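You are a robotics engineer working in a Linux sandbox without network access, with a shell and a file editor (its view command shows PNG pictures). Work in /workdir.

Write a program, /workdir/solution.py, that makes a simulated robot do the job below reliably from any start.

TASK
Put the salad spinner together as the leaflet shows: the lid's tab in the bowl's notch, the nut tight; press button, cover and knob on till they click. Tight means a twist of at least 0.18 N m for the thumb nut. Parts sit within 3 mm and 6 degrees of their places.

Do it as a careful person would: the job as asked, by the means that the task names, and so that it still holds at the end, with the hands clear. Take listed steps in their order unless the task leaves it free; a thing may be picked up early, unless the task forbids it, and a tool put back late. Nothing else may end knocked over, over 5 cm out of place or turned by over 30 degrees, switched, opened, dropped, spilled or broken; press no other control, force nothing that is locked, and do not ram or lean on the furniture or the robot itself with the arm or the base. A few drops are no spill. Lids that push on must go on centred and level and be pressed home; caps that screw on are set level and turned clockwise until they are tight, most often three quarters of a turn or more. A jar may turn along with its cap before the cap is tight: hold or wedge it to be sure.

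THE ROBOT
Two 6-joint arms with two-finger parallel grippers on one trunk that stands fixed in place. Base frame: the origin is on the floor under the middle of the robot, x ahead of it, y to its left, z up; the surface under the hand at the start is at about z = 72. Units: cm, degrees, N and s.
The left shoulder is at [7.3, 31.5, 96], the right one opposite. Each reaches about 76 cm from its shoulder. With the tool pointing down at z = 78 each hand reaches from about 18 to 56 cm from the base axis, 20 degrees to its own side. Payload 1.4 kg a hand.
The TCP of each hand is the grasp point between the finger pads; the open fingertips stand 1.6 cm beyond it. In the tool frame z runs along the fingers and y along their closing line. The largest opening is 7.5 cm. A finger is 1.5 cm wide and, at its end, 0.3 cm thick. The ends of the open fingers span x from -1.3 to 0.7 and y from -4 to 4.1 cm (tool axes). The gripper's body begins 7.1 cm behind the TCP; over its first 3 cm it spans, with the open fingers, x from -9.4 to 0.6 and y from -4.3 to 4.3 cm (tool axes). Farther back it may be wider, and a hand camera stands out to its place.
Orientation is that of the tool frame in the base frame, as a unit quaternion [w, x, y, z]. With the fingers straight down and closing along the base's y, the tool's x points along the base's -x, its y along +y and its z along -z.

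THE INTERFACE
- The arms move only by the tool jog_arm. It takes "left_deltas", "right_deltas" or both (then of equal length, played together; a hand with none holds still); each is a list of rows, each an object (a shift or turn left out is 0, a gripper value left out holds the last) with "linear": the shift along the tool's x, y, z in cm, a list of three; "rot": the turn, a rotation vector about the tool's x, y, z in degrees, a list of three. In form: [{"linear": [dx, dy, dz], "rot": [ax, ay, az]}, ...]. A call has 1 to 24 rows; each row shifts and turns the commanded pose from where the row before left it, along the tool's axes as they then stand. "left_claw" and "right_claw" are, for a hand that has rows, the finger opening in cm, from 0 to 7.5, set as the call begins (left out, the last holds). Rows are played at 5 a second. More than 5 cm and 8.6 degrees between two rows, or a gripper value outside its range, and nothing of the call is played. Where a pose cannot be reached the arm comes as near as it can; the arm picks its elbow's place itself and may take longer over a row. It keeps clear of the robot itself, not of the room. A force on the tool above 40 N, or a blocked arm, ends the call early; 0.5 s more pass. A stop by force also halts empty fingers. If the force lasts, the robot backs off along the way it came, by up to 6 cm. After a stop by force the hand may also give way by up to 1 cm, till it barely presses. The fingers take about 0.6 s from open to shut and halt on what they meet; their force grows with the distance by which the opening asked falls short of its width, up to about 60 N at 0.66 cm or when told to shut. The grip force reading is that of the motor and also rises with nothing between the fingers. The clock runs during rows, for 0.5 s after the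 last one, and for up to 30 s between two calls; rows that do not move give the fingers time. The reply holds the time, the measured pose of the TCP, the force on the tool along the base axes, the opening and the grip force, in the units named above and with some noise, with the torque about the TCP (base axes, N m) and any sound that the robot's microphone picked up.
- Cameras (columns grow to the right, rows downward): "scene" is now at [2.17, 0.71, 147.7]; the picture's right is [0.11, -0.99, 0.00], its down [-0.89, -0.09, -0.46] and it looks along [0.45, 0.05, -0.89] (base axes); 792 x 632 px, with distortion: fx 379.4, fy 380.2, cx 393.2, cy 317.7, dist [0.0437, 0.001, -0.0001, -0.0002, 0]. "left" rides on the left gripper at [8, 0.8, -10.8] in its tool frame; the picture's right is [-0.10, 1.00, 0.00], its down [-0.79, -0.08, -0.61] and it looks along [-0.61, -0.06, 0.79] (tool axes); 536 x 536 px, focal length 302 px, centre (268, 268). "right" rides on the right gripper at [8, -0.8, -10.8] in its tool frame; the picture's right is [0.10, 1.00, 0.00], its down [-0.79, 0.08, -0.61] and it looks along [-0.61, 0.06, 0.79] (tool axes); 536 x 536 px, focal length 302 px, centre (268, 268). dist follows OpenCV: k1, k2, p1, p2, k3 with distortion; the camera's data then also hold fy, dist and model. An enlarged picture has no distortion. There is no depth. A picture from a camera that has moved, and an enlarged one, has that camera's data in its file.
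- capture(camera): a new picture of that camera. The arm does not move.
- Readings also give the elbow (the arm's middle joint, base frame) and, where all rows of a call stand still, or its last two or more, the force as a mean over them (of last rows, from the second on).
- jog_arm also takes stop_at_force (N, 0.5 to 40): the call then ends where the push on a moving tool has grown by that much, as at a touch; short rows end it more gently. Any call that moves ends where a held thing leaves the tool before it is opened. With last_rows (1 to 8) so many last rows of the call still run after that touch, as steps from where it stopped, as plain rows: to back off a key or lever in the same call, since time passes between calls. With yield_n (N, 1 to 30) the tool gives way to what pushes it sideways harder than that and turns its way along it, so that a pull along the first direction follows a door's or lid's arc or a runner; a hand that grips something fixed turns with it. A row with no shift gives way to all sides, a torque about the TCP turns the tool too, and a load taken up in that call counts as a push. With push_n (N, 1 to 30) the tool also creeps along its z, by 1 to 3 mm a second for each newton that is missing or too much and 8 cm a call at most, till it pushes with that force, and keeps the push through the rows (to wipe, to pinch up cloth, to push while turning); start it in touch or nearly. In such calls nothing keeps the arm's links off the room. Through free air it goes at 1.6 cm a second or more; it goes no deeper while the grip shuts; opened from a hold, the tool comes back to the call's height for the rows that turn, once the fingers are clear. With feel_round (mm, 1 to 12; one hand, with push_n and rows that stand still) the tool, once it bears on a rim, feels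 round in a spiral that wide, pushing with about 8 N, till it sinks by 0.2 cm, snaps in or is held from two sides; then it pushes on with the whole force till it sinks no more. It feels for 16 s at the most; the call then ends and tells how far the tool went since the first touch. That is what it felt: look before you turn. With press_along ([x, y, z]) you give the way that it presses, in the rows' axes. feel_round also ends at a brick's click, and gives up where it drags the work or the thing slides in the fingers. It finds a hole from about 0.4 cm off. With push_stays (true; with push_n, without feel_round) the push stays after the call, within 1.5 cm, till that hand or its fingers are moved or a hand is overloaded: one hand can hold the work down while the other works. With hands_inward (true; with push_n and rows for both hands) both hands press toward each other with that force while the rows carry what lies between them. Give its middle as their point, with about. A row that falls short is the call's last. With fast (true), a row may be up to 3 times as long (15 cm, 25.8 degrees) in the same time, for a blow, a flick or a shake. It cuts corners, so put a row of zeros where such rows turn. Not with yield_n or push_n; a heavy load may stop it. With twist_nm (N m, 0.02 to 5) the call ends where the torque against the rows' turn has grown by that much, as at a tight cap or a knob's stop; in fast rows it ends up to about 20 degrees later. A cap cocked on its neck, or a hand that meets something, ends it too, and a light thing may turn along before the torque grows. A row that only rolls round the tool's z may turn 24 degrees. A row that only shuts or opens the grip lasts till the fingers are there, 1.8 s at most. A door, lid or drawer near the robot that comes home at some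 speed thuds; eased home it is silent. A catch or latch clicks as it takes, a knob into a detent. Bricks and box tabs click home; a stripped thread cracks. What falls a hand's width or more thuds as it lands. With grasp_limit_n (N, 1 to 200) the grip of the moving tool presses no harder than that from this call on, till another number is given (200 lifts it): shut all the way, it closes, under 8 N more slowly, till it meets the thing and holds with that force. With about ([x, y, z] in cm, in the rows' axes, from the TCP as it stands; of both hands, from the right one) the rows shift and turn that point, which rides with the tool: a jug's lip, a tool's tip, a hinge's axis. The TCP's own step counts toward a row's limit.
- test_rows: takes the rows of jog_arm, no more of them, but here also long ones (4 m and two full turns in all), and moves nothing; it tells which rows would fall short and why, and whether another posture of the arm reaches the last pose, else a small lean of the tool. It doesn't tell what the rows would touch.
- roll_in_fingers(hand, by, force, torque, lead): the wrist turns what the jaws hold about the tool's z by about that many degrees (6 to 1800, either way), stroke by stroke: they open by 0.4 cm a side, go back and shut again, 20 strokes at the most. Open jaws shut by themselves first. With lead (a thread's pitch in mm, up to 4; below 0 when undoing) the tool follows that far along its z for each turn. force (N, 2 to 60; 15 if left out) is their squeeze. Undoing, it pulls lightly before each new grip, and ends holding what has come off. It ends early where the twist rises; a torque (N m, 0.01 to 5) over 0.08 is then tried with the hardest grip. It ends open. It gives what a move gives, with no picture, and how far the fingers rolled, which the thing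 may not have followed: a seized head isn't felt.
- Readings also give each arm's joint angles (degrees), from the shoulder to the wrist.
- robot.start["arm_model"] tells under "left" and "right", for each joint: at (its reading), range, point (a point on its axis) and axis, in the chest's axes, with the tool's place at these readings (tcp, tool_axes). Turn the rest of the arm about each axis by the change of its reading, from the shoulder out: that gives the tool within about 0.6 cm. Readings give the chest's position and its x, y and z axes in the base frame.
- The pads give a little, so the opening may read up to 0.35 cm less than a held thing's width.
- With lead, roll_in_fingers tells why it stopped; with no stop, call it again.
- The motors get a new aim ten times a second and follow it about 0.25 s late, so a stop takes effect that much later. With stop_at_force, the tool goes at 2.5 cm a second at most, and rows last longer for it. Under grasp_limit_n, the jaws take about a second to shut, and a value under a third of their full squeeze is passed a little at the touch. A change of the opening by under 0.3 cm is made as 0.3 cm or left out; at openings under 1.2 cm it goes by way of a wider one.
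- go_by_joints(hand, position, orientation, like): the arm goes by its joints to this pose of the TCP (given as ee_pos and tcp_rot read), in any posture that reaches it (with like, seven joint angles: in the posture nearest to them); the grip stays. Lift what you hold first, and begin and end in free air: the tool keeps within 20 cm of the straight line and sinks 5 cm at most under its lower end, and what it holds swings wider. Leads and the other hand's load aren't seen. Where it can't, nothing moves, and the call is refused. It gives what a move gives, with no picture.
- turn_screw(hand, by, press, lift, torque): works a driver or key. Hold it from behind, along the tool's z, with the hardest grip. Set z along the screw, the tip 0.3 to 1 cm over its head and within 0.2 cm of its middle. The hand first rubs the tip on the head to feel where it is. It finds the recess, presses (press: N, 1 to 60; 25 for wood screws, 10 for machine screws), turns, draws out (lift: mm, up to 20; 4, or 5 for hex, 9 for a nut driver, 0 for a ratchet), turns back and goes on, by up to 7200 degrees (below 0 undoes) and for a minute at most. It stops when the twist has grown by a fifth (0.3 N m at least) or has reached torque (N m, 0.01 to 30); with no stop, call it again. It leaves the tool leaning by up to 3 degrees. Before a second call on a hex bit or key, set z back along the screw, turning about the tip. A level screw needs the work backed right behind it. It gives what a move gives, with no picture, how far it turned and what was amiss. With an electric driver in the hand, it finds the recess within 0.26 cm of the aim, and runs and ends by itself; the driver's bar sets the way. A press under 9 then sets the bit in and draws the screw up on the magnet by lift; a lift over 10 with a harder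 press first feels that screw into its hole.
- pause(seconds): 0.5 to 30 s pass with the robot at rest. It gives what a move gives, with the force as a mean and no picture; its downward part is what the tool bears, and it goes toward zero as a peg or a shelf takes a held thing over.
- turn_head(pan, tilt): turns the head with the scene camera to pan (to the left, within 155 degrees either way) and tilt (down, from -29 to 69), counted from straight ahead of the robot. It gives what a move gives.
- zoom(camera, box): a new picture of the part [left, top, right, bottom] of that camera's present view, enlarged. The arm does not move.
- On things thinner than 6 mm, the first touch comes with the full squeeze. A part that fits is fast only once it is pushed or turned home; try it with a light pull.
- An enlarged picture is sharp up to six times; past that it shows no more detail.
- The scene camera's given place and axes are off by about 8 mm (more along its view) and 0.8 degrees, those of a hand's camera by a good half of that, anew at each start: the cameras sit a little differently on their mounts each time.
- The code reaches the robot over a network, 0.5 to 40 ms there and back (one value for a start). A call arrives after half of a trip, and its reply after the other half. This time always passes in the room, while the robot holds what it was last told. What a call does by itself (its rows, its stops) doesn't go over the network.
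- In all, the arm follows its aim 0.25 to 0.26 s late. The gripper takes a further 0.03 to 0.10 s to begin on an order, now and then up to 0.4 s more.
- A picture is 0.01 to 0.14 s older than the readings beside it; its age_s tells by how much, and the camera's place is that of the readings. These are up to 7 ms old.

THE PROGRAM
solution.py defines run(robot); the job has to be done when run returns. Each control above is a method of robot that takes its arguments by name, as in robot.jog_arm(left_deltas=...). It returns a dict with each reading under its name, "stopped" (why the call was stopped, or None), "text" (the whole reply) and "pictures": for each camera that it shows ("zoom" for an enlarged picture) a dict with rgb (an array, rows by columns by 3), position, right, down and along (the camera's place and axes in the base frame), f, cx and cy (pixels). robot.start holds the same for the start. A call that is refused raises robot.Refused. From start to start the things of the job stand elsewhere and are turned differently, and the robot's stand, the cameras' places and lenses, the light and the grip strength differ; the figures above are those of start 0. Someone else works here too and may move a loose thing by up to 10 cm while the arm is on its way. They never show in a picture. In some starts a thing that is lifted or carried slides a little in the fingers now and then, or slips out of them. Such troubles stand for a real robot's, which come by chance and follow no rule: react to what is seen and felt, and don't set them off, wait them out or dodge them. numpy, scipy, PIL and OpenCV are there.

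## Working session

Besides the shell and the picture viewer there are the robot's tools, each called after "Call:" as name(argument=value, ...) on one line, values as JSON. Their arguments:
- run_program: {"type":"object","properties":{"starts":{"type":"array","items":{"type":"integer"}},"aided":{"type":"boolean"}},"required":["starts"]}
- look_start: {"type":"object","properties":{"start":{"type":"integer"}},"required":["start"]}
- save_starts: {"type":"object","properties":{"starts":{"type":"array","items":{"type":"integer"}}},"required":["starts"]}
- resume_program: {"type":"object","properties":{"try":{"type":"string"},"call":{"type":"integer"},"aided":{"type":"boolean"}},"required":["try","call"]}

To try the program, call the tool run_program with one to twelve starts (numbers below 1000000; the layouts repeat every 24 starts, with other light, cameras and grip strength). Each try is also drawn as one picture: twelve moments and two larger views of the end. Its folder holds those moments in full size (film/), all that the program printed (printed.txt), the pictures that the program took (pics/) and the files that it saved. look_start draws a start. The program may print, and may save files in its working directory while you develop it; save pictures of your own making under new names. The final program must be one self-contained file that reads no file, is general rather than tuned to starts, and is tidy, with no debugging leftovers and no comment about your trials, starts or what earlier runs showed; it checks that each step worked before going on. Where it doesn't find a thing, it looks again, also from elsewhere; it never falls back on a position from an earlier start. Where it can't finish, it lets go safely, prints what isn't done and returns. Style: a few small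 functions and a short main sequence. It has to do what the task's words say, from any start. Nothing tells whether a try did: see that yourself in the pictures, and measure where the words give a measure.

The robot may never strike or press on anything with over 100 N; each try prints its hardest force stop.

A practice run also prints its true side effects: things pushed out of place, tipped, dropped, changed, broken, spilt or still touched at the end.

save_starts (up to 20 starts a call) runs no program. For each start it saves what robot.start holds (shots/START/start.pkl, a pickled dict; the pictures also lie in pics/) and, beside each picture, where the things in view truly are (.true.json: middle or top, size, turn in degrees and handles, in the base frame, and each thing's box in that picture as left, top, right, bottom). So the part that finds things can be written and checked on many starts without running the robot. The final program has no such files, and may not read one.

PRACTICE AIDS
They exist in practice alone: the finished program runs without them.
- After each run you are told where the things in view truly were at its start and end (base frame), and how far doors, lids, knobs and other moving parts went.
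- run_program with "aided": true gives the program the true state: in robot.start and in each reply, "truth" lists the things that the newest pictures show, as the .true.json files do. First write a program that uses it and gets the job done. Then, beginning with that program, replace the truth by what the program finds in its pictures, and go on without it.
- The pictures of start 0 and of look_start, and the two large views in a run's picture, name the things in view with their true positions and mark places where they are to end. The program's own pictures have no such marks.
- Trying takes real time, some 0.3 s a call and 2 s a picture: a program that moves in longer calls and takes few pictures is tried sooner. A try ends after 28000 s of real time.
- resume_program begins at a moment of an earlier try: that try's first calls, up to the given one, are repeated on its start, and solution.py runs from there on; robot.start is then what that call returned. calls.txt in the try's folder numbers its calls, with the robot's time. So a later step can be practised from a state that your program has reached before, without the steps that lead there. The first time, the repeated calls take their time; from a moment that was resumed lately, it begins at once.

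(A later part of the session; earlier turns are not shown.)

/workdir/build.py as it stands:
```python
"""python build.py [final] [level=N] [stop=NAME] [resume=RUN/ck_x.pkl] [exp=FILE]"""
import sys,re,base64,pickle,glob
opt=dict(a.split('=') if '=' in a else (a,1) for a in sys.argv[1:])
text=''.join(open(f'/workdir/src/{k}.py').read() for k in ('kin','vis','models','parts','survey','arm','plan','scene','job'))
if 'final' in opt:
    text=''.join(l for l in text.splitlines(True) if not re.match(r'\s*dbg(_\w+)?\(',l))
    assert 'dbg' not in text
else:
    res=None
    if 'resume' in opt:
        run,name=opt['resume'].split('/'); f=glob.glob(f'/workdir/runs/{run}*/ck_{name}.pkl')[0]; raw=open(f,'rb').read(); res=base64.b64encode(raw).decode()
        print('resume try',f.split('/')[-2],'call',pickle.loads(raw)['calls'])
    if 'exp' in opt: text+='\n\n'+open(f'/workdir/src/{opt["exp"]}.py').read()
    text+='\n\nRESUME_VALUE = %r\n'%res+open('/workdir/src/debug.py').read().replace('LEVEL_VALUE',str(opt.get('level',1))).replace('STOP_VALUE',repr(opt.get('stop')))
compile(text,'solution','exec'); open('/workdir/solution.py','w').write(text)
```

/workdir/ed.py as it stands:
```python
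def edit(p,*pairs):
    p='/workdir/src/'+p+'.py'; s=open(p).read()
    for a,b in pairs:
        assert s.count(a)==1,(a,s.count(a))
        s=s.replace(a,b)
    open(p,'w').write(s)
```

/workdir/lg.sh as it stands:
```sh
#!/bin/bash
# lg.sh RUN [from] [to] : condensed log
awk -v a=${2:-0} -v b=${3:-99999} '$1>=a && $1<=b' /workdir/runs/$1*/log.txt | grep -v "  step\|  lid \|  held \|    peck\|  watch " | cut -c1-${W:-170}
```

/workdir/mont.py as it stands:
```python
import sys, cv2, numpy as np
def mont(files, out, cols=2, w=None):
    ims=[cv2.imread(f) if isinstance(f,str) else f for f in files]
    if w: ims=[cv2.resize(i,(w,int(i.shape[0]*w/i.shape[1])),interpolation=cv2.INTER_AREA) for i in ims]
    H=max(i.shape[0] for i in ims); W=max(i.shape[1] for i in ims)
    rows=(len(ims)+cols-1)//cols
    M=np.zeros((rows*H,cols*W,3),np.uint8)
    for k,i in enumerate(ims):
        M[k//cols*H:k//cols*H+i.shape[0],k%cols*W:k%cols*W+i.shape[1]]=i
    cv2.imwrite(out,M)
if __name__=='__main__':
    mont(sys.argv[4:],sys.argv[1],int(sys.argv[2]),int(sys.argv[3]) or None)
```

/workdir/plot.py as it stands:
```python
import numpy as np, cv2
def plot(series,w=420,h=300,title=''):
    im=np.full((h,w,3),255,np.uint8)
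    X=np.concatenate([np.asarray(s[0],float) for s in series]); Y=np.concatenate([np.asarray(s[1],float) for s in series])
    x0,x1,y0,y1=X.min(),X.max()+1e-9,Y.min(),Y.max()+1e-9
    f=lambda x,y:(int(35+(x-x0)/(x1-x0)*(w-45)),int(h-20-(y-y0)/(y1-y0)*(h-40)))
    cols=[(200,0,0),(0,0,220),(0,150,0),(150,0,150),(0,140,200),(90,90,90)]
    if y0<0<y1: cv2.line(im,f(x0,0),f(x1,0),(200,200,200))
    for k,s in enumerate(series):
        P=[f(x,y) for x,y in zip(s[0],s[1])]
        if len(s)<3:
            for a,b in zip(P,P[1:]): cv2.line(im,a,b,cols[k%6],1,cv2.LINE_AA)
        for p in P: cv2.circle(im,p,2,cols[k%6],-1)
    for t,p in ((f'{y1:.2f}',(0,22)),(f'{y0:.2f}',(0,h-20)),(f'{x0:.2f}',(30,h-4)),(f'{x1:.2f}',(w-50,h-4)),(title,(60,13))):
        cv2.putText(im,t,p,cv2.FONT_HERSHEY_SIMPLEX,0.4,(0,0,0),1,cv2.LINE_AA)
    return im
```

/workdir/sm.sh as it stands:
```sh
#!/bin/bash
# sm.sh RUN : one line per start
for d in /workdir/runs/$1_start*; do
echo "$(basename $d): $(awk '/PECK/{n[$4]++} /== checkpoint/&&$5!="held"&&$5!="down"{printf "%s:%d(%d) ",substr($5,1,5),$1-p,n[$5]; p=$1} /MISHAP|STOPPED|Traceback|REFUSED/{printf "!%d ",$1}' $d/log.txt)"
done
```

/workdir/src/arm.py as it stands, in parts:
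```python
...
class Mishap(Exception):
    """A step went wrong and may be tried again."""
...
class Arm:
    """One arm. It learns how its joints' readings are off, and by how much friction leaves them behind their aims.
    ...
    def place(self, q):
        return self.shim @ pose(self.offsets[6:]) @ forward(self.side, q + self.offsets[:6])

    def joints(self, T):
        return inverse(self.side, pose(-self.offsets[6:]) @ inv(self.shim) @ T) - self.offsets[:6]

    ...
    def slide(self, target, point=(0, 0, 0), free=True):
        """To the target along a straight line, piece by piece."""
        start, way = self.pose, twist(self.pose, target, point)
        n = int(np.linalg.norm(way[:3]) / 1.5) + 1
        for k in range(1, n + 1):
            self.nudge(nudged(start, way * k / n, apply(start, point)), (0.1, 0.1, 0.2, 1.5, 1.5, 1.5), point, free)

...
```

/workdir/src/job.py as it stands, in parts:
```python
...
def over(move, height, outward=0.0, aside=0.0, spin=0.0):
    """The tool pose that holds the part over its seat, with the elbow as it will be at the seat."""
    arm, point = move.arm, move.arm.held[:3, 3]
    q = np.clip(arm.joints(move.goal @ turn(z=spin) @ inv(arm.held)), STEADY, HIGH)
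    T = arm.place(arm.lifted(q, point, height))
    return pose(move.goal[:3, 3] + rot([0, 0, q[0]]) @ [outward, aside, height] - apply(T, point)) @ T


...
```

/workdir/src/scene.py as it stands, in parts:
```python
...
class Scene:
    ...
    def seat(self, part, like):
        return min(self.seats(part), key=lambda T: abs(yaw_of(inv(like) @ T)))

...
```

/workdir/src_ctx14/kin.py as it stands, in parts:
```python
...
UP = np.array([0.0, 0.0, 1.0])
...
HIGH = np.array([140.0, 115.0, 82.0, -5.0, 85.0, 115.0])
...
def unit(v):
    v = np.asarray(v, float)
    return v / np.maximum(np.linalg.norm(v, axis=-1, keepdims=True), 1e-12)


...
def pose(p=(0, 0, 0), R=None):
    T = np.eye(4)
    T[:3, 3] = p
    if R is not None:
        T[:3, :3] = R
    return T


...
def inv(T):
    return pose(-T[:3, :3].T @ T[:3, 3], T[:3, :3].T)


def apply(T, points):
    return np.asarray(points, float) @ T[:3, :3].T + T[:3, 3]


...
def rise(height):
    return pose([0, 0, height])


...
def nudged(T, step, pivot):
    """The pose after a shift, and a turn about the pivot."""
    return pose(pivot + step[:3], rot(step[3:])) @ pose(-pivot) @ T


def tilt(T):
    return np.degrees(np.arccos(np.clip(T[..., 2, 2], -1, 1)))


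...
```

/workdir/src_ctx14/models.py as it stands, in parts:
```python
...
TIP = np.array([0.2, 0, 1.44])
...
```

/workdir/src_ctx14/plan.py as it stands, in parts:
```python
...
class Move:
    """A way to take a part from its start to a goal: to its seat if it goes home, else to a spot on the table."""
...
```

Call:
resume_program(try="064_start172", call=110)

```text
start 172: the program ran to its end; ended at 152 s after 15 calls; force stops 0; side effects: none; picture: runs/068_start172/film.png
truly, at the start (base frame, cm): spinner basket middle [58.3, -29.1, 76.5], turned -92.0 degrees; drive plate middle [61.3, -51.0, 75.2], turned 43.0 degrees; spinner lid middle [57.1, 18.4, 76.0], turned -83.0 degrees; bearing bush middle [40.5, 11.2, 73.5], turned -11.0 degrees; small gear middle [38.9, 30.7, 73.6], turned 14.0 degrees; large gear middle [38.7, 21.7, 74.6], turned -100.0 degrees; crank arm middle [38.0, -33.9, 73.8], turned -88.0 degrees; brake button middle [46.0, 33.8, 74.0], turned 62.0 degrees; gear cover middle [43.0, -23.2, 74.4], turned -6.0 degrees; thumb nut middle [36.7, -56.3, 72.7], turned -163.0 degrees; crank knob middle [55.9, 37.3, 74.0], turned 167.0 degrees; left drying board middle [52.2, 22.9, 72.4], turned -83.0 degrees; spinner bowl middle [55.0, -7.0, 76.9], turned -90.0 degrees; right drying board middle [53.5, -38.9, 72.4], turned -92.0 degrees
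truly, at the end (base frame, cm): spinner basket middle [54.1, -7.6, 76.6], turned -72.0 degrees; drive plate middle [61.3, -51.0, 75.2], turned 43.0 degrees; spinner lid middle [57.1, 18.4, 76.0], turned -83.0 degrees; bearing bush middle [40.5, 11.2, 73.5], turned -11.0 degrees; small gear middle [38.9, 30.7, 73.6], turned 14.0 degrees; large gear middle [38.7, 21.7, 74.6], turned -100.0 degrees; crank arm middle [38.0, -33.9, 73.8], turned -88.0 degrees; brake button middle [46.0, 33.8, 74.0], turned 62.0 degrees; gear cover middle [43.0, -23.2, 74.4], turned -6.0 degrees; thumb nut middle [36.7, -56.3, 72.7], turned -163.0 degrees; crank knob middle [55.9, 37.3, 74.0], turned 167.0 degrees; right drying board middle [53.5, -38.9, 72.4], turned -92.0 degrees
False
real time 16 s, cpu 5 s, calls 125
```

```bash
cd /workdir && cat runs/068_start172/log.txt | cut -c1-200
```

```text
 113  138       step [ 0.   -1.51  0.    0.95  0.    0.  ] went [-0.   -0.58 -0.08  0.82 -0.    0.1 ] lag [ 0.03 -3.41 -0.08  1.19  0.28 -0.24]
 114  139       step [ 0.   -2.4   0.    1.11  0.   -0.19] went [ 0.03 -1.63  0.18  1.39 -0.49 -0.1 ] lag [ 0.   -3.24 -0.33  0.77  0.76 -1.14]
 115  139   DROP 0.47 [-2.88 -0.07  2.7 ] 1.88
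 116  141       step [ 0.    1.08  0.   -1.11  0.19  0.  ] went [-0.02  1.63  0.23 -0.88 -0.01  0.  ] lag [ 0.05  1.03 -0.38 -1.55  1.69 -0.14]
 117  142       step [ 0.    0.4   0.   -1.61  0.46  0.  ] went [-0.06  0.22 -0.   -0.71  0.01 -0.  ] lag [ 0.09  1.8  -0.15 -2.23  1.93 -0.13]
 118  142       step [ 2.82 -0.29  0.   -0.64 -7.53  0.  ] went [ 2.41 -0.23 -0.32 -0.41 -6.92  0.01] lag [ 0.71 -2.54  0.17 -1.56 -1.55 -0.14]
 119  143       step [ 0.   -1.36  0.    0.91  0.25  0.  ] went [ 0.04 -1.71  0.03  0.54 -0.09 -0.  ] lag [-0.01 -2.11 -0.18  1.42  1.83 -0.13]
 120  144       step [ 0.   -1.02  0.    1.15  0.48  0.  ] went [-0.01 -1.16 -0.06  1.42  1.    0.  ] lag [ 0.04 -2.29 -0.09  0.78  0.98 -0.14]
 121  144   DROP 0.76 [-0.73 -0.6  -0.03] 0.04
 125  152   INSPECT basket 0.76 (55.08 -6.67 72.92 t0.0 y17.0) [0.95 0.03 0.13] yaw -0.13
```

```bash
cd /workdir && python - <<'EOF'
from ed import edit
edit('job',("""    tip, low = apply(arm.pose, TIP), arm.pose
    for _ in range(3):
        low = nudged(low, np.r_[0, 0, 0, 8 * unit(np.cross(UP, seat[:3, 3] - tip))], tip)
        for target in (pose(tip - apply(arm.pose, TIP)) @ arm.pose, low, rise(2.5) @ low):
            arm.slide(target, TIP, free=False)
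""","""    tip, low = apply(arm.pose, TIP), arm.pose
    for _ in range(3):
        before, low = low, nudged(low, np.r_[0, 0, 0, 8 * unit(np.cross(UP, seat[:3, 3] - tip))], tip)
        for target in (before, low, rise(2.5) @ low):
            arm.slide(target, TIP, free=False)
"""))
EOF
python build.py resume=064_start172/down_basket exp=exp_drop level=2; ./sm.sh 064;  W=170 ./lg.sh 064_start174 170 260
```

```text
resume try 064_start172 call 110
064_start171: surve:68(0) baske:52(2) drive:53(2) lid:57(2) bush:57(2) small:86(1) large:74(2) butto:49(1) cover:82(4) crank:96(2) nut:48(1) tight:318(0) knob:90(1) 
064_start172: surve:64(0) !118 !154 
064_start173: surve:66(0) baske:52(2) drive:50(2) lid:49(2) !266 bush:108(2) small:42(1) large:60(2) butto:52(1) cover:87(4) crank:95(2) nut:54(1) tight:298(0) knob:88(1) 
064_start174: surve:65(0) baske:55(2) drive:45(2) !214 lid:121(2) bush:69(2) small:53(1) large:53(2) butto:47(1) cover:85(4) crank:51(2) nut:48(1) tight:279(0) knob:91(1) 
064_start175: surve:66(0) baske:51(2) drive:51(2) lid:74(3) bush:55(2) small:45(1) large:56(2) butto:48(1) cover:118(6) crank:52(2) nut:93(1) tight:340(0) knob:92(1) 
064_start176: surve:65(0) !71 baske:65(2) drive:58(2) lid:70(2) bush:68(2) small:53(1) large:113(2) butto:48(1) cover:138(5) crank:58(2) nut:48(1) tight:268(0) knob:90(1) 
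064_start177: surve:64(0) baske:60(2) drive:56(2) lid:55(2) bush:52(2) small:44(1) large:55(2) butto:52(1) cover:115(6) crank:100(2) nut:62(1) tight:351(0) knob:101(1) 
064_start178: surve:65(0) baske:52(2) drive:52(2) lid:56(2) !275 bush:105(2) small:45(1) large:55(2) butto:90(1) cover:135(4) crank:91(2) nut:46(1) tight:275(0) knob:92(1) 
064_start179: surve:66(0) baske:54(2) drive:54(2) lid:68(3) bush:54(2) small:44(1) large:67(2) butto:51(1) cover:96(5) !575 crank:142(2) nut:49(1) tight:283(0) !1050 knob:127(1) 
064_start181: surve:66(0) baske:53(2) drive:52(2) lid:50(2) bush:54(2) small:54(1) large:59(2) butto:51(1) cover:158(6) crank:107(2) nut:85(1) tight:272(0) knob:98(1) 
064_start182: surve:64(0) baske:46(2) drive:53(2) lid:87(3) !269 bush:80(2) small:47(1) large:61(2) butto:60(1) cover:93(5) crank:107(4) nut:43(1) tight:292(0) knob:87(1) 
064_start183: surve:64(0) baske:51(2) drive:52(2) lid:60(2) bush:97(2) small:44(1) large:99(2) butto:128(1) !698 cover:252(12) crank:92(2) nut:52(1) tight:315(0) knob:89(1) 
 172  204   sight lid 0.79 (56.63 21.06 73.49 t0.2 y-89.8) [-0.11 -0.03 -0.4   0.11  0.11 -0.29]
 176  210   sight lid 0.84 (56.65 20.94 73.56 t0.0 y-90.0) [ 0.02 -0.13  0.07 -0.08 -0.09 -0.18]
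 179  213   sight lid 0.83 (56.67 20.99 73.54 t0.1 y-89.9) [ 0.02  0.06 -0.02 -0.01  0.04  0.11]
 182  216   at grip [ 0.08 -0.09 -0.12  0.37 -0.79 -0.29]
 184  220   gripped 0.69 want 0.76 [ 0.06 -0.1  -0.14  0.28 -0.74 -0.34]
 186  222 == checkpoint held lid real 407 cpu 65
 195  232   align [  0.43  -0.    -2.69  -1.47 -29.8   -0.58]
 197  233   align [ -1.92   0.01  -1.22  -0.28 -25.8   -3.73]
 199  234   align [ -3.34   0.26  -0.47   0.21 -23.62  -4.58]
 201  235   align [ -1.99   0.48  -0.51   2.25 -26.08  -4.55]
 203  236   align [ -1.18   0.32  -0.53   2.31 -27.07  -4.68]
 205  237   align [ -1.74  -0.04  -0.55   1.31 -25.83  -4.96]
 207  238   align [ -2.05   0.11  -0.54   1.73 -25.22  -4.77]
 209  239   align [ -2.08   0.06  -0.53   1.6  -25.21  -4.53]
 211  240   align [ -1.91  -0.01  -0.55   1.37 -25.47  -4.61]
 213  240   align [ -1.94   0.01  -0.54   1.45 -25.42  -4.58]
 214  241   MISHAP lid the hand cannot hold it over its place
 220  250   laid (56.72 20.94 74.53 t0.3 y-89.7) lowest 73.77
 228  261   track drive plate 0.82 [-0.59  0.29 -0.    0.24  0.06 -1.05]
 228  261   mark (54.25 -1.12 72.03 t0.2 y-90.8)
 229  261   refind lid 0.88 (57.75 20.87 73.84 t0.1 y-88.7)
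 229  261   plan lid left home cost 0.86 q [-11.46  49.23   0.49 -86.26 -11.16 -16.04] [-36.01  53.67 -28.9  -62.46   3.08   1.49] grip [ 3.07 -0.67  3.23]
 234  274   sight lid 0.77 (57.63 20.83 73.58 t0.1 y-89.0) [-0.12 -0.05 -0.26  0.04  0.13 -0.3 ]
 238  281   sight lid 0.82 (57.60 20.85 73.55 t0.2 y-89.0) [-0.04  0.03 -0.03  0.    0.09  0.06]
 243  285   sight lid 0.80 (57.68 20.83 73.59 t0.1 y-88.9) [ 0.08 -0.02  0.04 -0.02 -0.08  0.05]
 247  289   at grip [ 0.16 -0.04 -0.05  0.16 -0.96  0.07]
 249  292   gripped 0.69 want 0.76 [ 0.14  0.01 -0.06  0.07 -0.98  0.08]
 251  294 == checkpoint held lid real 485 cpu 77
 259  302   align [-0.16 -0.03 -0.13 -0.24  0.79  0.19]
```

Call:
resume_program(try="064_start172", call=110)

```text
start 172: the program ran to its end; ended at 147 s after 10 calls; force stops 0; side effects: none; picture: runs/069_start172/film.png
truly, at the start (base frame, cm): spinner basket middle [58.3, -29.1, 76.5], turned -92.0 degrees; drive plate middle [61.3, -51.0, 75.2], turned 43.0 degrees; spinner lid middle [57.1, 18.4, 76.0], turned -83.0 degrees; bearing bush middle [40.5, 11.2, 73.5], turned -11.0 degrees; small gear middle [38.9, 30.7, 73.6], turned 14.0 degrees; large gear middle [38.7, 21.7, 74.6], turned -100.0 degrees; crank arm middle [38.0, -33.9, 73.8], turned -88.0 degrees; brake button middle [46.0, 33.8, 74.0], turned 62.0 degrees; gear cover middle [43.0, -23.2, 74.4], turned -6.0 degrees; thumb nut middle [36.7, -56.3, 72.7], turned -163.0 degrees; crank knob middle [55.9, 37.3, 74.0], turned 167.0 degrees; left drying board middle [52.2, 22.9, 72.4], turned -83.0 degrees; spinner bowl middle [55.0, -7.0, 76.9], turned -90.0 degrees; right drying board middle [53.5, -38.9, 72.4], turned -92.0 degrees
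truly, at the end (base frame, cm): spinner basket middle [54.8, -7.1, 76.6], turned -76.0 degrees; drive plate middle [61.3, -51.0, 75.2], turned 43.0 degrees; spinner lid middle [57.1, 18.4, 76.0], turned -83.0 degrees; bearing bush middle [40.5, 11.2, 73.5], turned -11.0 degrees; small gear middle [38.9, 30.7, 73.6], turned 14.0 degrees; large gear middle [38.7, 21.7, 74.6], turned -100.0 degrees; crank arm middle [38.0, -33.9, 73.8], turned -88.0 degrees; brake button middle [46.0, 33.8, 74.0], turned 62.0 degrees; gear cover middle [43.0, -23.2, 74.4], turned -6.0 degrees; thumb nut middle [36.7, -56.3, 72.7], turned -163.0 degrees; crank knob middle [55.9, 37.3, 74.0], turned 167.0 degrees; right drying board middle [53.5, -38.9, 72.4], turned -92.0 degrees
True
real time 10 s, cpu 4 s, calls 120
```

```bash
cd /workdir && cat runs/069_start172/log.txt | cut -c1-200
```

```text
 113  138       step [ 2.75 -0.5   0.    0.3  -8.03  0.  ] went [ 2.59 -0.48 -0.28  0.41 -7.2   0.  ] lag [ 0.47 -2.51  0.13  0.94 -1.76 -0.14]
 114  139       step [ 0.   -1.34  0.    0.94  0.    0.36] went [ 0.02 -1.88  0.01  0.6  -0.69  0.4 ] lag [ 0.01 -1.93 -0.16  1.39  0.97  0.74]
 115  139       step [ 0.   -0.8   0.    1.17  0.33 -0.4 ] went [ 0.02 -1.07 -0.04  1.1   0.81 -0.5 ] lag [ 0.01 -2.15 -0.12  1.13  1.01 -0.95]
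 116  139   DROP 0.76 [-0.04 -0.11 -0.04] 0.06
 120  147   INSPECT basket 0.76 (55.78 -6.18 72.91 t0.1 y17.3) [0.11 0.04 0.11] yaw 0.20
```

```bash
cd /workdir && awk '$1>=165 && $1<=200' runs/064_start174/log.txt | grep -v step | cut -c1-200; W=150 ./lg.sh 064_start183 575 850 | grep -v "align" | cut -c1-190
```

```text
 165  191   INSPECT drive plate 0.82 (54.88 -1.40 80.71 t0.1 y121.4) [0.06 0.04 0.19] yaw 0.02
 165  191 == checkpoint drive plate real 370 cpu 57
 166  191   track drive plate 0.83 [-0.05 -0.06 -0.    0.14  0.06  0.03]
 166  191   mark (54.85 -1.42 72.03 t0.2 y-89.0)
 167  191   refind lid 0.87 (56.74 21.09 73.89 t0.0 y-89.5)
 167  191   plan lid left home cost 0.37 q [-10.75  45.93  10.33 -97.48 -13.31 -16.11] [-36.29  51.4  -21.91 -72.06   4.9    2.66] grip [ 3.02 -0.76  3.16]
 172  204   sight lid 0.79 (56.63 21.06 73.49 t0.2 y-89.8) [-0.11 -0.03 -0.4   0.11  0.11 -0.29]
 176  210   sight lid 0.84 (56.65 20.94 73.56 t0.0 y-90.0) [ 0.02 -0.13  0.07 -0.08 -0.09 -0.18]
 179  213   sight lid 0.83 (56.67 20.99 73.54 t0.1 y-89.9) [ 0.02  0.06 -0.02 -0.01  0.04  0.11]
 182  216   at grip [ 0.08 -0.09 -0.12  0.37 -0.79 -0.29]
 184  220   gripped 0.69 want 0.76 [ 0.06 -0.1  -0.14  0.28 -0.74 -0.34]
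 186  222 == checkpoint held lid real 407 cpu 65
 189  226   watch lid 0.66 (54.68 -1.33 87.02 t12.4 y-99.9) [  0.43  -0.15   1.03  -3.28 -11.27  -9.83]
 195  232   watch lid 0.76 (54.76 -1.32 82.98 t4.2 y-89.8) [ 0.49  0.   -1.88 -2.68 -1.02  1.59]
 195  232   align [  0.43  -0.    -2.69  -1.47 -29.8   -0.58]
 197  233   watch lid 0.79 (53.14 -0.10 84.45 t0.5 y-92.6) [ 0.11  0.08 -0.31  0.13  0.5   0.01]
 197  233   align [ -1.92   0.01  -1.22  -0.28 -25.8   -3.73]
 199  234   watch lid 0.78 (52.27 0.85 85.20 t2.4 y-93.3) [-0.12  0.03  0.14 -0.05 -0.32 -0.02]
 199  234   align [ -3.34   0.26  -0.47   0.21 -23.62  -4.58]
 581  679   PECK button 1.38 to [-0.08 -0.06  0.22 -1.18  0.21 -0.19]
 583  680   down [-0.02 -0.04  0.11 -1.17  0.13 -0.39]
 583  680 == checkpoint down button real 821 cpu 128
 584  681   press 3 [0.1, -0.1, 4.8] [-0.05, -0.09, 0.0] dq [ 0.02  0.13  0.01  0.1  -0.09 -0.  ]
 585  682   press 6 [0.9, -1.6, 8.4] [0.0, -0.01, -0.01] dq [-0.01  0.21  0.09  0.09 -0.07 -0.01]
 586  682    REPLY go_by_joints ['heard: snap']
 586  682   press 9 [-0.8, -0.1, 10.9] [0.04, -0.01, -0.02] dq [-0.01  0.35  0.21  0.2   0.    0.1 ]
 592  687   INSPECT button 0.79 (55.06 -6.10 82.28 t0.4 y-27.9) [0.04 0.05 0.33] yaw 0.24
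 595  698 == checkpoint button real 837 cpu 130
 596  698   track lid 0.85 [-0.05  0.11  0.   -0.08 -0.01  1.03]
 597  698   refind cover 0.92 (35.67 -21.66 72.63 t9.0 y89.7)
 597  698   swivel False 2.52 1.34 (55.18 -11.96 82.29 t0.0 y-100.2)
 598  698   plan cover right home cost 4.91 q [ 37.52  44.11  23.18 -55.25 -25.78  48.17] [  2.34  59.38 -33.74 -26.88  32.79 -87.58] grip [0.89 0.   
 603  711   sight cover 0.92 (35.75 -21.56 73.10 t10.2 y89.0) [ 0.18  0.04  0.24 -1.37 -1.07 -0.74]
 607  714   sight cover 0.88 (35.74 -21.30 73.07 t10.4 y89.0) [-0.02  0.26 -0.03  0.01 -0.16 -0.05]
 611  717   sight cover 0.84 (35.69 -21.35 73.05 t10.2 y88.9) [-0.05 -0.04 -0.02 -0.01  0.21 -0.1 ]
 612  718   at grip [-0.08 -0.01 -0.05 -1.47  0.76  0.66]
 614  722   gripped 5.73 want 5.80 [-0.1   0.01 -0.11 -1.45  0.84  0.69]
 617  724 == checkpoint held cover real 866 cpu 136
 632  748   PECK cover 5.50 to [-0.11 -0.18  4.56  0.35 -2.38 -0.19]
 638  751   PECK cover 2.60 to [-0.21 -0.19  1.73  0.49 -0.4  -0.02]
 649  758   PECK cover 1.75 to [-0.2  -0.05  0.63  0.91  0.14  0.08]
 665  769   PECK cover 0.60 to [-0.06 -0.    0.5   1.52  0.57 -0.19]
 683  781   PECK cover 0.60 to [0.01 0.31 0.21 2.38 0.32 0.44]
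 688  784   down [0.13 0.32 0.22 2.58 0.06 0.38]
 688  784 == checkpoint down cover real 945 cpu 144
 689  785   press 3 [1.3, -1.0, 6.3] [-0.21, -0.05, 0.0] dq [ 0.01  0.04  0.01  0.19 -0.11 -0.  ]
 690  786   press 6 [0.2, -0.6, 8.4] [-0.26, -0.1, 0.02] dq [-0.05  0.12  0.06  0.25 -0.42 -0.01]
 691  786   press 9 [1.4, 0.5, 11.7] [-0.31, -0.07, 0.0] dq [-0.08  0.17  0.07  0.19 -0.61  0.1 ]
 692  787   press 12 [2.8, 0.0, 15.4] [-0.32, 0.03, 0.05] dq [-0.06  0.23  0.21  0.1  -0.72 -0.  ]
 693  788   press 15 [2.3, -0.1, 16.8] [-0.26, 0.06, 0.05] dq [-0.11  0.33  0.21  0.09 -0.81  0.1 ]
 694  789   press 18 [1.0, -0.9, 20.4] [-0.23, 0.19, 0.06] dq [-0.11  0.39  0.26  0.17 -0.9   0.09]
 695  789   press 21 [0.0, 0.3, 23.6] [-0.23, 0.04, 0.0] dq [-0.15  0.48  0.48  0.19 -1.01 -0.  ]
 696  790   press 24 [-2.3, 1.2, 25.4] [-0.2, -0.17, 0.03] dq [-0.11  0.64  0.48  0.25 -1.11 -0.01]
 697  791   press 27 [1.8, -0.3, 27.9] [-0.1, -0.14, 0.05] dq [-0.16  1.16  0.39  0.31 -1.21  0.  ]
 698  792    REPLY go_by_joints ['stopped (right hand): the arm was blocked; the commanded pose is now the measured one']
 698  792   MISHAP cover the right arm stopped (right hand): the arm was blocked; the commanded pose is now the measured one
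 711  816   laid (35.78 -21.67 72.94 t10.9 y89.6) lowest 72.24
 719  828   track lid 0.85 [ 0.01  0.03  0.   -0.1   0.   -0.22]
 720  828   refind cover 0.96 (35.73 -22.08 72.62 t6.0 y90.4)
 720  828   swivel False 2.50 1.34 (55.19 -11.93 82.29 t0.0 y-100.2)
 721  828   plan cover right home cost 5.60 q [ 35.28  42.44  24.01 -55.68 -22.22  52.99] [  3.78  58.34 -34.26 -26.11  27.77 -89.43] grip [0.79 0.   
 726  840   sight cover 0.94 (35.81 -22.04 73.03 t7.6 y89.5) [ 0.16 -0.02  0.23 -1.53 -1.09 -0.94]
 730  844   sight cover 0.91 (35.76 -21.77 73.01 t7.5 y89.5) [-0.05  0.27 -0.02  0.12  0.07  0.05]
 734  847   sight cover 0.88 (35.76 -21.79 73.03 t7.6 y89.5) [ 0.   -0.02  0.02 -0.16 -0.11 -0.04]
 735  848   at grip [ 0.09  0.02  0.1  -1.   -0.31  0.57]
 737  851   gripped 5.73 want 5.80 [ 0.03  0.02  0.06 -1.01 -0.19  0.58]
 740  853 == checkpoint held cover real 1006 cpu 149
 756  878   PECK cover 5.50 to [-0.05  0.17  4.49 -0.79 -2.91  0.  ]
 761  880   PECK cover 2.60 to [-0.15 -0.06  1.9  -1.38 -1.    0.04]
 768  885   PECK cover 1.75 to [ 0.07  0.01  0.78 -1.03 -0.82 -0.21]
 782  894   PECK cover 0.60 to [ 0.04  0.21  0.58  0.18 -0.23 -0.23]
 790  900   PECK cover 0.60 to [ 0.18  0.09  0.35 -0.19 -0.91 -0.02]
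 810  913   PECK cover 0.60 to [ 0.07  0.28  0.64  1.94 -0.12 -0.21]
 825  922   PECK cover 0.60 to [ 0.07  0.04  0.22  1.35 -0.24 -0.01]
 830  926   down [ 0.08  0.03  0.21  1.31 -0.27 -0.03]
 830  926 == checkpoint down cover real 1101 cpu 158
 831  927   press 3 [-1.3, -1.2, 5.1] [-0.13, 0.01, 0.0] dq [-0.01  0.06 -0.01  0.26 -0.12 -0.01]
 832  928   press 6 [-1.0, -0.1, 8.9] [-0.24, 0.03, 0.02] dq [-0.07  0.19  0.04  0.29 -0.41 -0.  ]
 833  928   press 9 [0.5, 0.7, 11.9] [-0.3, 0.13, 0.08] dq [-0.07  0.25  0.09  0.26 -0.5  -0.11]
 834  929   press 12 [2.1, -0.4, 16.7] [-0.36, 0.19, 0.09] dq [-0.16  0.35  0.13  0.21 -0.5  -0.2 ]
 835  930   press 15 [-1.9, 1.3, 17.5] [-0.19, 0.08, 0.02] dq [-0.15  0.42  0.2   0.39 -0.59 -0.2 ]
 836  931   press 18 [2.6, 1.4, 20.2] [-0.23, 0.07, 0.01] dq [-0.14  0.46  0.4   0.26 -0.7  -0.21]
 837  931   press 21 [1.4, 0.7, 22.7] [-0.3, 0.09, 0.07] dq [-0.22  0.55  0.51  0.29 -0.82 -0.2 ]
 838  933    REPLY go_by_joints ['heard: snap']
 838  933   press 24 [-2.2, 0.1, 26.3] [-0.04, -0.14, 0.0] dq [-0.17  0.88  0.3   0.46 -0.91 -0.21]
 844  937   INSPECT cover 0.88 (55.30 -13.98 82.30 t0.2 y-87.7) [0.02 0.01 0.23] yaw -0.35
 847  946 == checkpoint cover real 1117 cpu 160
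 848  946   track lid 0.87 [ 0.04  0.04 -0.   -0.08 -0.01  0.1 ]
 849  946   refind crank 0.93 (39.56 -42.47 72.79 t0.5 y57.7)
 849  946   swivel False 0 0 (55.23 -11.89 82.29 t0.0 y-90.2)
 850  946   plan crank right to (29.25 -21.70 72.80 t0.0 y-30.0) cost 3.57 q [ -8.12  43.58  10.12 -55.27   2.28  52.68] [  2.81  28.9   36.21 -66.38 
```

```bash
cd /workdir && grep -n "STEADY\|^LOW\|^HIGH" src/*.py | head; cat > an71.py <<'EOF'
from dev import *
import glob,pickle,collections
R=collections.defaultdict(list)
for f in sorted(glob.glob('runs/05[48]_start*/ck_down_*.pkl')+glob.glob('runs/06[0-4]_start*/ck_down_*.pkl')):
    ck=pickle.load(open(f,'rb')); n,side,grip,width,goal,start,home=ck['move']
    arm=Arm.__new__(Arm); vars(arm).update(ck['arms'][side=='right'])
    mv=Move(0,arm,grip,width,start,goal,home)
    T=over(mv,2.0)@arm.held
    R[n].append((round(float(tilt(T)),1),f[5:18],round(float(arm.joints(goal@inv(arm.held))[2]))))
for n,v in R.items(): print(n,len(v),sorted(v)[-4:])
EOF
python an71.py
```

```text
src/arm.py:303:        path = path[((path > STEADY + 10) & (path < HIGH - 10)).all(1)]
src/job.py:175:    q = np.clip(arm.joints(move.goal @ turn(z=spin) @ inv(arm.held)), STEADY, HIGH)
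src/kin.py:16:# The joints' limits; below STEADY the elbow is too straight to settle well.
src/kin.py:17:LOW = np.array([-140.0, -85.0, -72.0, -175.0, -85.0, -115.0])
src/kin.py:18:HIGH = np.array([140.0, 115.0, 82.0, -5.0, 85.0, 115.0])
src/kin.py:19:STEADY = np.array([-140.0, -85.0, -50.0, -175.0, -85.0, -115.0])Traceback (most recent call last):
  File "/workdir/an71.py", line 8, in <module>
    T=over(mv,2.0)@arm.held
      ^^^^
NameError: name 'over' is not defined
```

```bash
cd /workdir && cat dev.py | head -20; sed -i 's/^import glob,pickle,collections/import glob,pickle,collections\nexec(open("src\/scene.py").read()+open("src\/job.py").read())/' an71.py && python an71.py
```

```text
import pickle,sys,glob,json,time,os
_src=lambda *n:exec(compile(''.join(open(f'/workdir/src/{k}.py').read() for k in n),'src','exec'),globals())
_src('kin','vis')
from mont import mont
from plot import plot
np.set_printoptions(precision=2,suppress=True,linewidth=200)
def draw(view,items,blockers=(),k=1.0,txt=None,flip=False,gain=1.0):
    im=cv2.resize(np.clip(view.rgb[:,:,::-1]*float(gain),0,255).astype(np.uint8),None,fx=k,fy=k,interpolation=cv2.INTER_CUBIC if k>1 else cv2.INTER_AREA)
    for n,(sh,T) in enumerate(items):
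        P,_=outline(view,sh,T,[x for m,x in enumerate(items) if m!=n]+list(blockers),900)
        for u in (view.project(apply(T,P))[0]+0.5)*k-0.5: cv2.circle(im,(int(u[0]*16),int(u[1]*16)),10,[(255,0,0),(255,0,255),(255,255,0),(0,0,255)][n%4],-1,cv2.LINE_AA,4)
    if flip: im=im[::-1,::-1].copy()
    if txt: cv2.putText(im,txt,(3,14),0,0.45,(0,0,0),3); cv2.putText(im,txt,(3,14),0,0.45,(255,255,255),1)
    return im
def surveys(): return {int(f.split('start')[1].split('/')[0]):pickle.load(open(f,'rb')) for f in sorted(glob.glob('/workdir/runs/01[012]_start*/log.pkl'))}

NAMES={'bowl':'spinner bowl','basket':'spinner basket','drive plate':'drive plate','lid':'spinner lid','bush':'bearing bush','small gear':'small gear','large gear':'large gear','button':'brake button','cover':'gear cover','crank':'crank arm','nut':'thumb nut','knob':'crank knob'}
ORI={'crank':(-2.6,0,-1.3),'lid':(0,0.2,-2.25),'drive plate':(0,0,-1.55)}
def true_poses(n,t):
    o=pose(ORI.get(n,(0,0,-t['size'][2]/2))); y=t.get('yaw',-90)
basket 71 [(0.8, '064_start172/', -28), (0.9, '061_start151/', -25), (0.9, '064_start182/', -22), (0.9, '064_start183/', -27)]
bush 70 [(1.3, '054_start43/c', -43), (1.3, '054_start58/c', -15), (1.3, '058_start121/', -25), (1.3, '061_start151/', 1)]
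button 69 [(1.4, '058_start112/', -33), (1.4, '060_start132/', -25), (1.4, '063_start180/', -25), (1.5, '058_start121/', -39)]
cover 69 [(1.3, '058_start121/', -40), (1.3, '060_start132/', -37), (1.3, '061_start151/', -32), (1.3, '064_start183/', -33)]
crank 68 [(1.7, '054_start58/c', -37), (1.7, '058_start100/', -19), (1.7, '061_start151/', -23), (1.7, '064_start183/', -26)]
drive plate 70 [(1.1, '061_start150/', -26), (1.2, '061_start151/', -27), (1.2, '064_start182/', -17), (1.2, '064_start183/', 1)]
knob 65 [(1.9, '054_start62/c', 30), (1.9, '060_start132/', 21), (2.0, '061_start151/', 26), (2.2, '064_start183/', 27)]
large gear 69 [(1.4, '064_start182/', 3), (1.5, '058_start121/', -40), (1.5, '061_start151/', 15), (1.5, '064_start183/', 3)]
lid 70 [(1.3, '063_start180/', -33), (1.3, '064_start182/', 16), (1.3, '064_start183/', 16), (9.1, '058_start101/', -60)]
nut 68 [(1.8, '058_start100/', -28), (1.8, '061_start151/', -29), (1.8, '064_start182/', -20), (1.8, '064_start183/', -15)]
small gear 69 [(1.4, '061_start151/', 2), (1.4, '064_start182/', -1), (1.4, '064_start183/', 1), (1.5, '058_start121/', -41)]
```

```bash
cd /workdir && python - <<'EOF'
from ed import edit
edit('job',("""STEADY, HIGH)
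    T = arm.place(arm.lifted""","""STEADY, HIGH)
    if tilt(arm.place(q) @ arm.held) > 10:
        raise Mishap('it has turned too far in the fingers')
    T = arm.place(arm.lifted"""))
EOF
python build.py final && python lint.py | grep -v unused | tail -4; python build.py
```

```text
foreign attrs ['DOUBT', 'JERK', 'STIFFNESS', 'SUBSETS']
1918 lines
```

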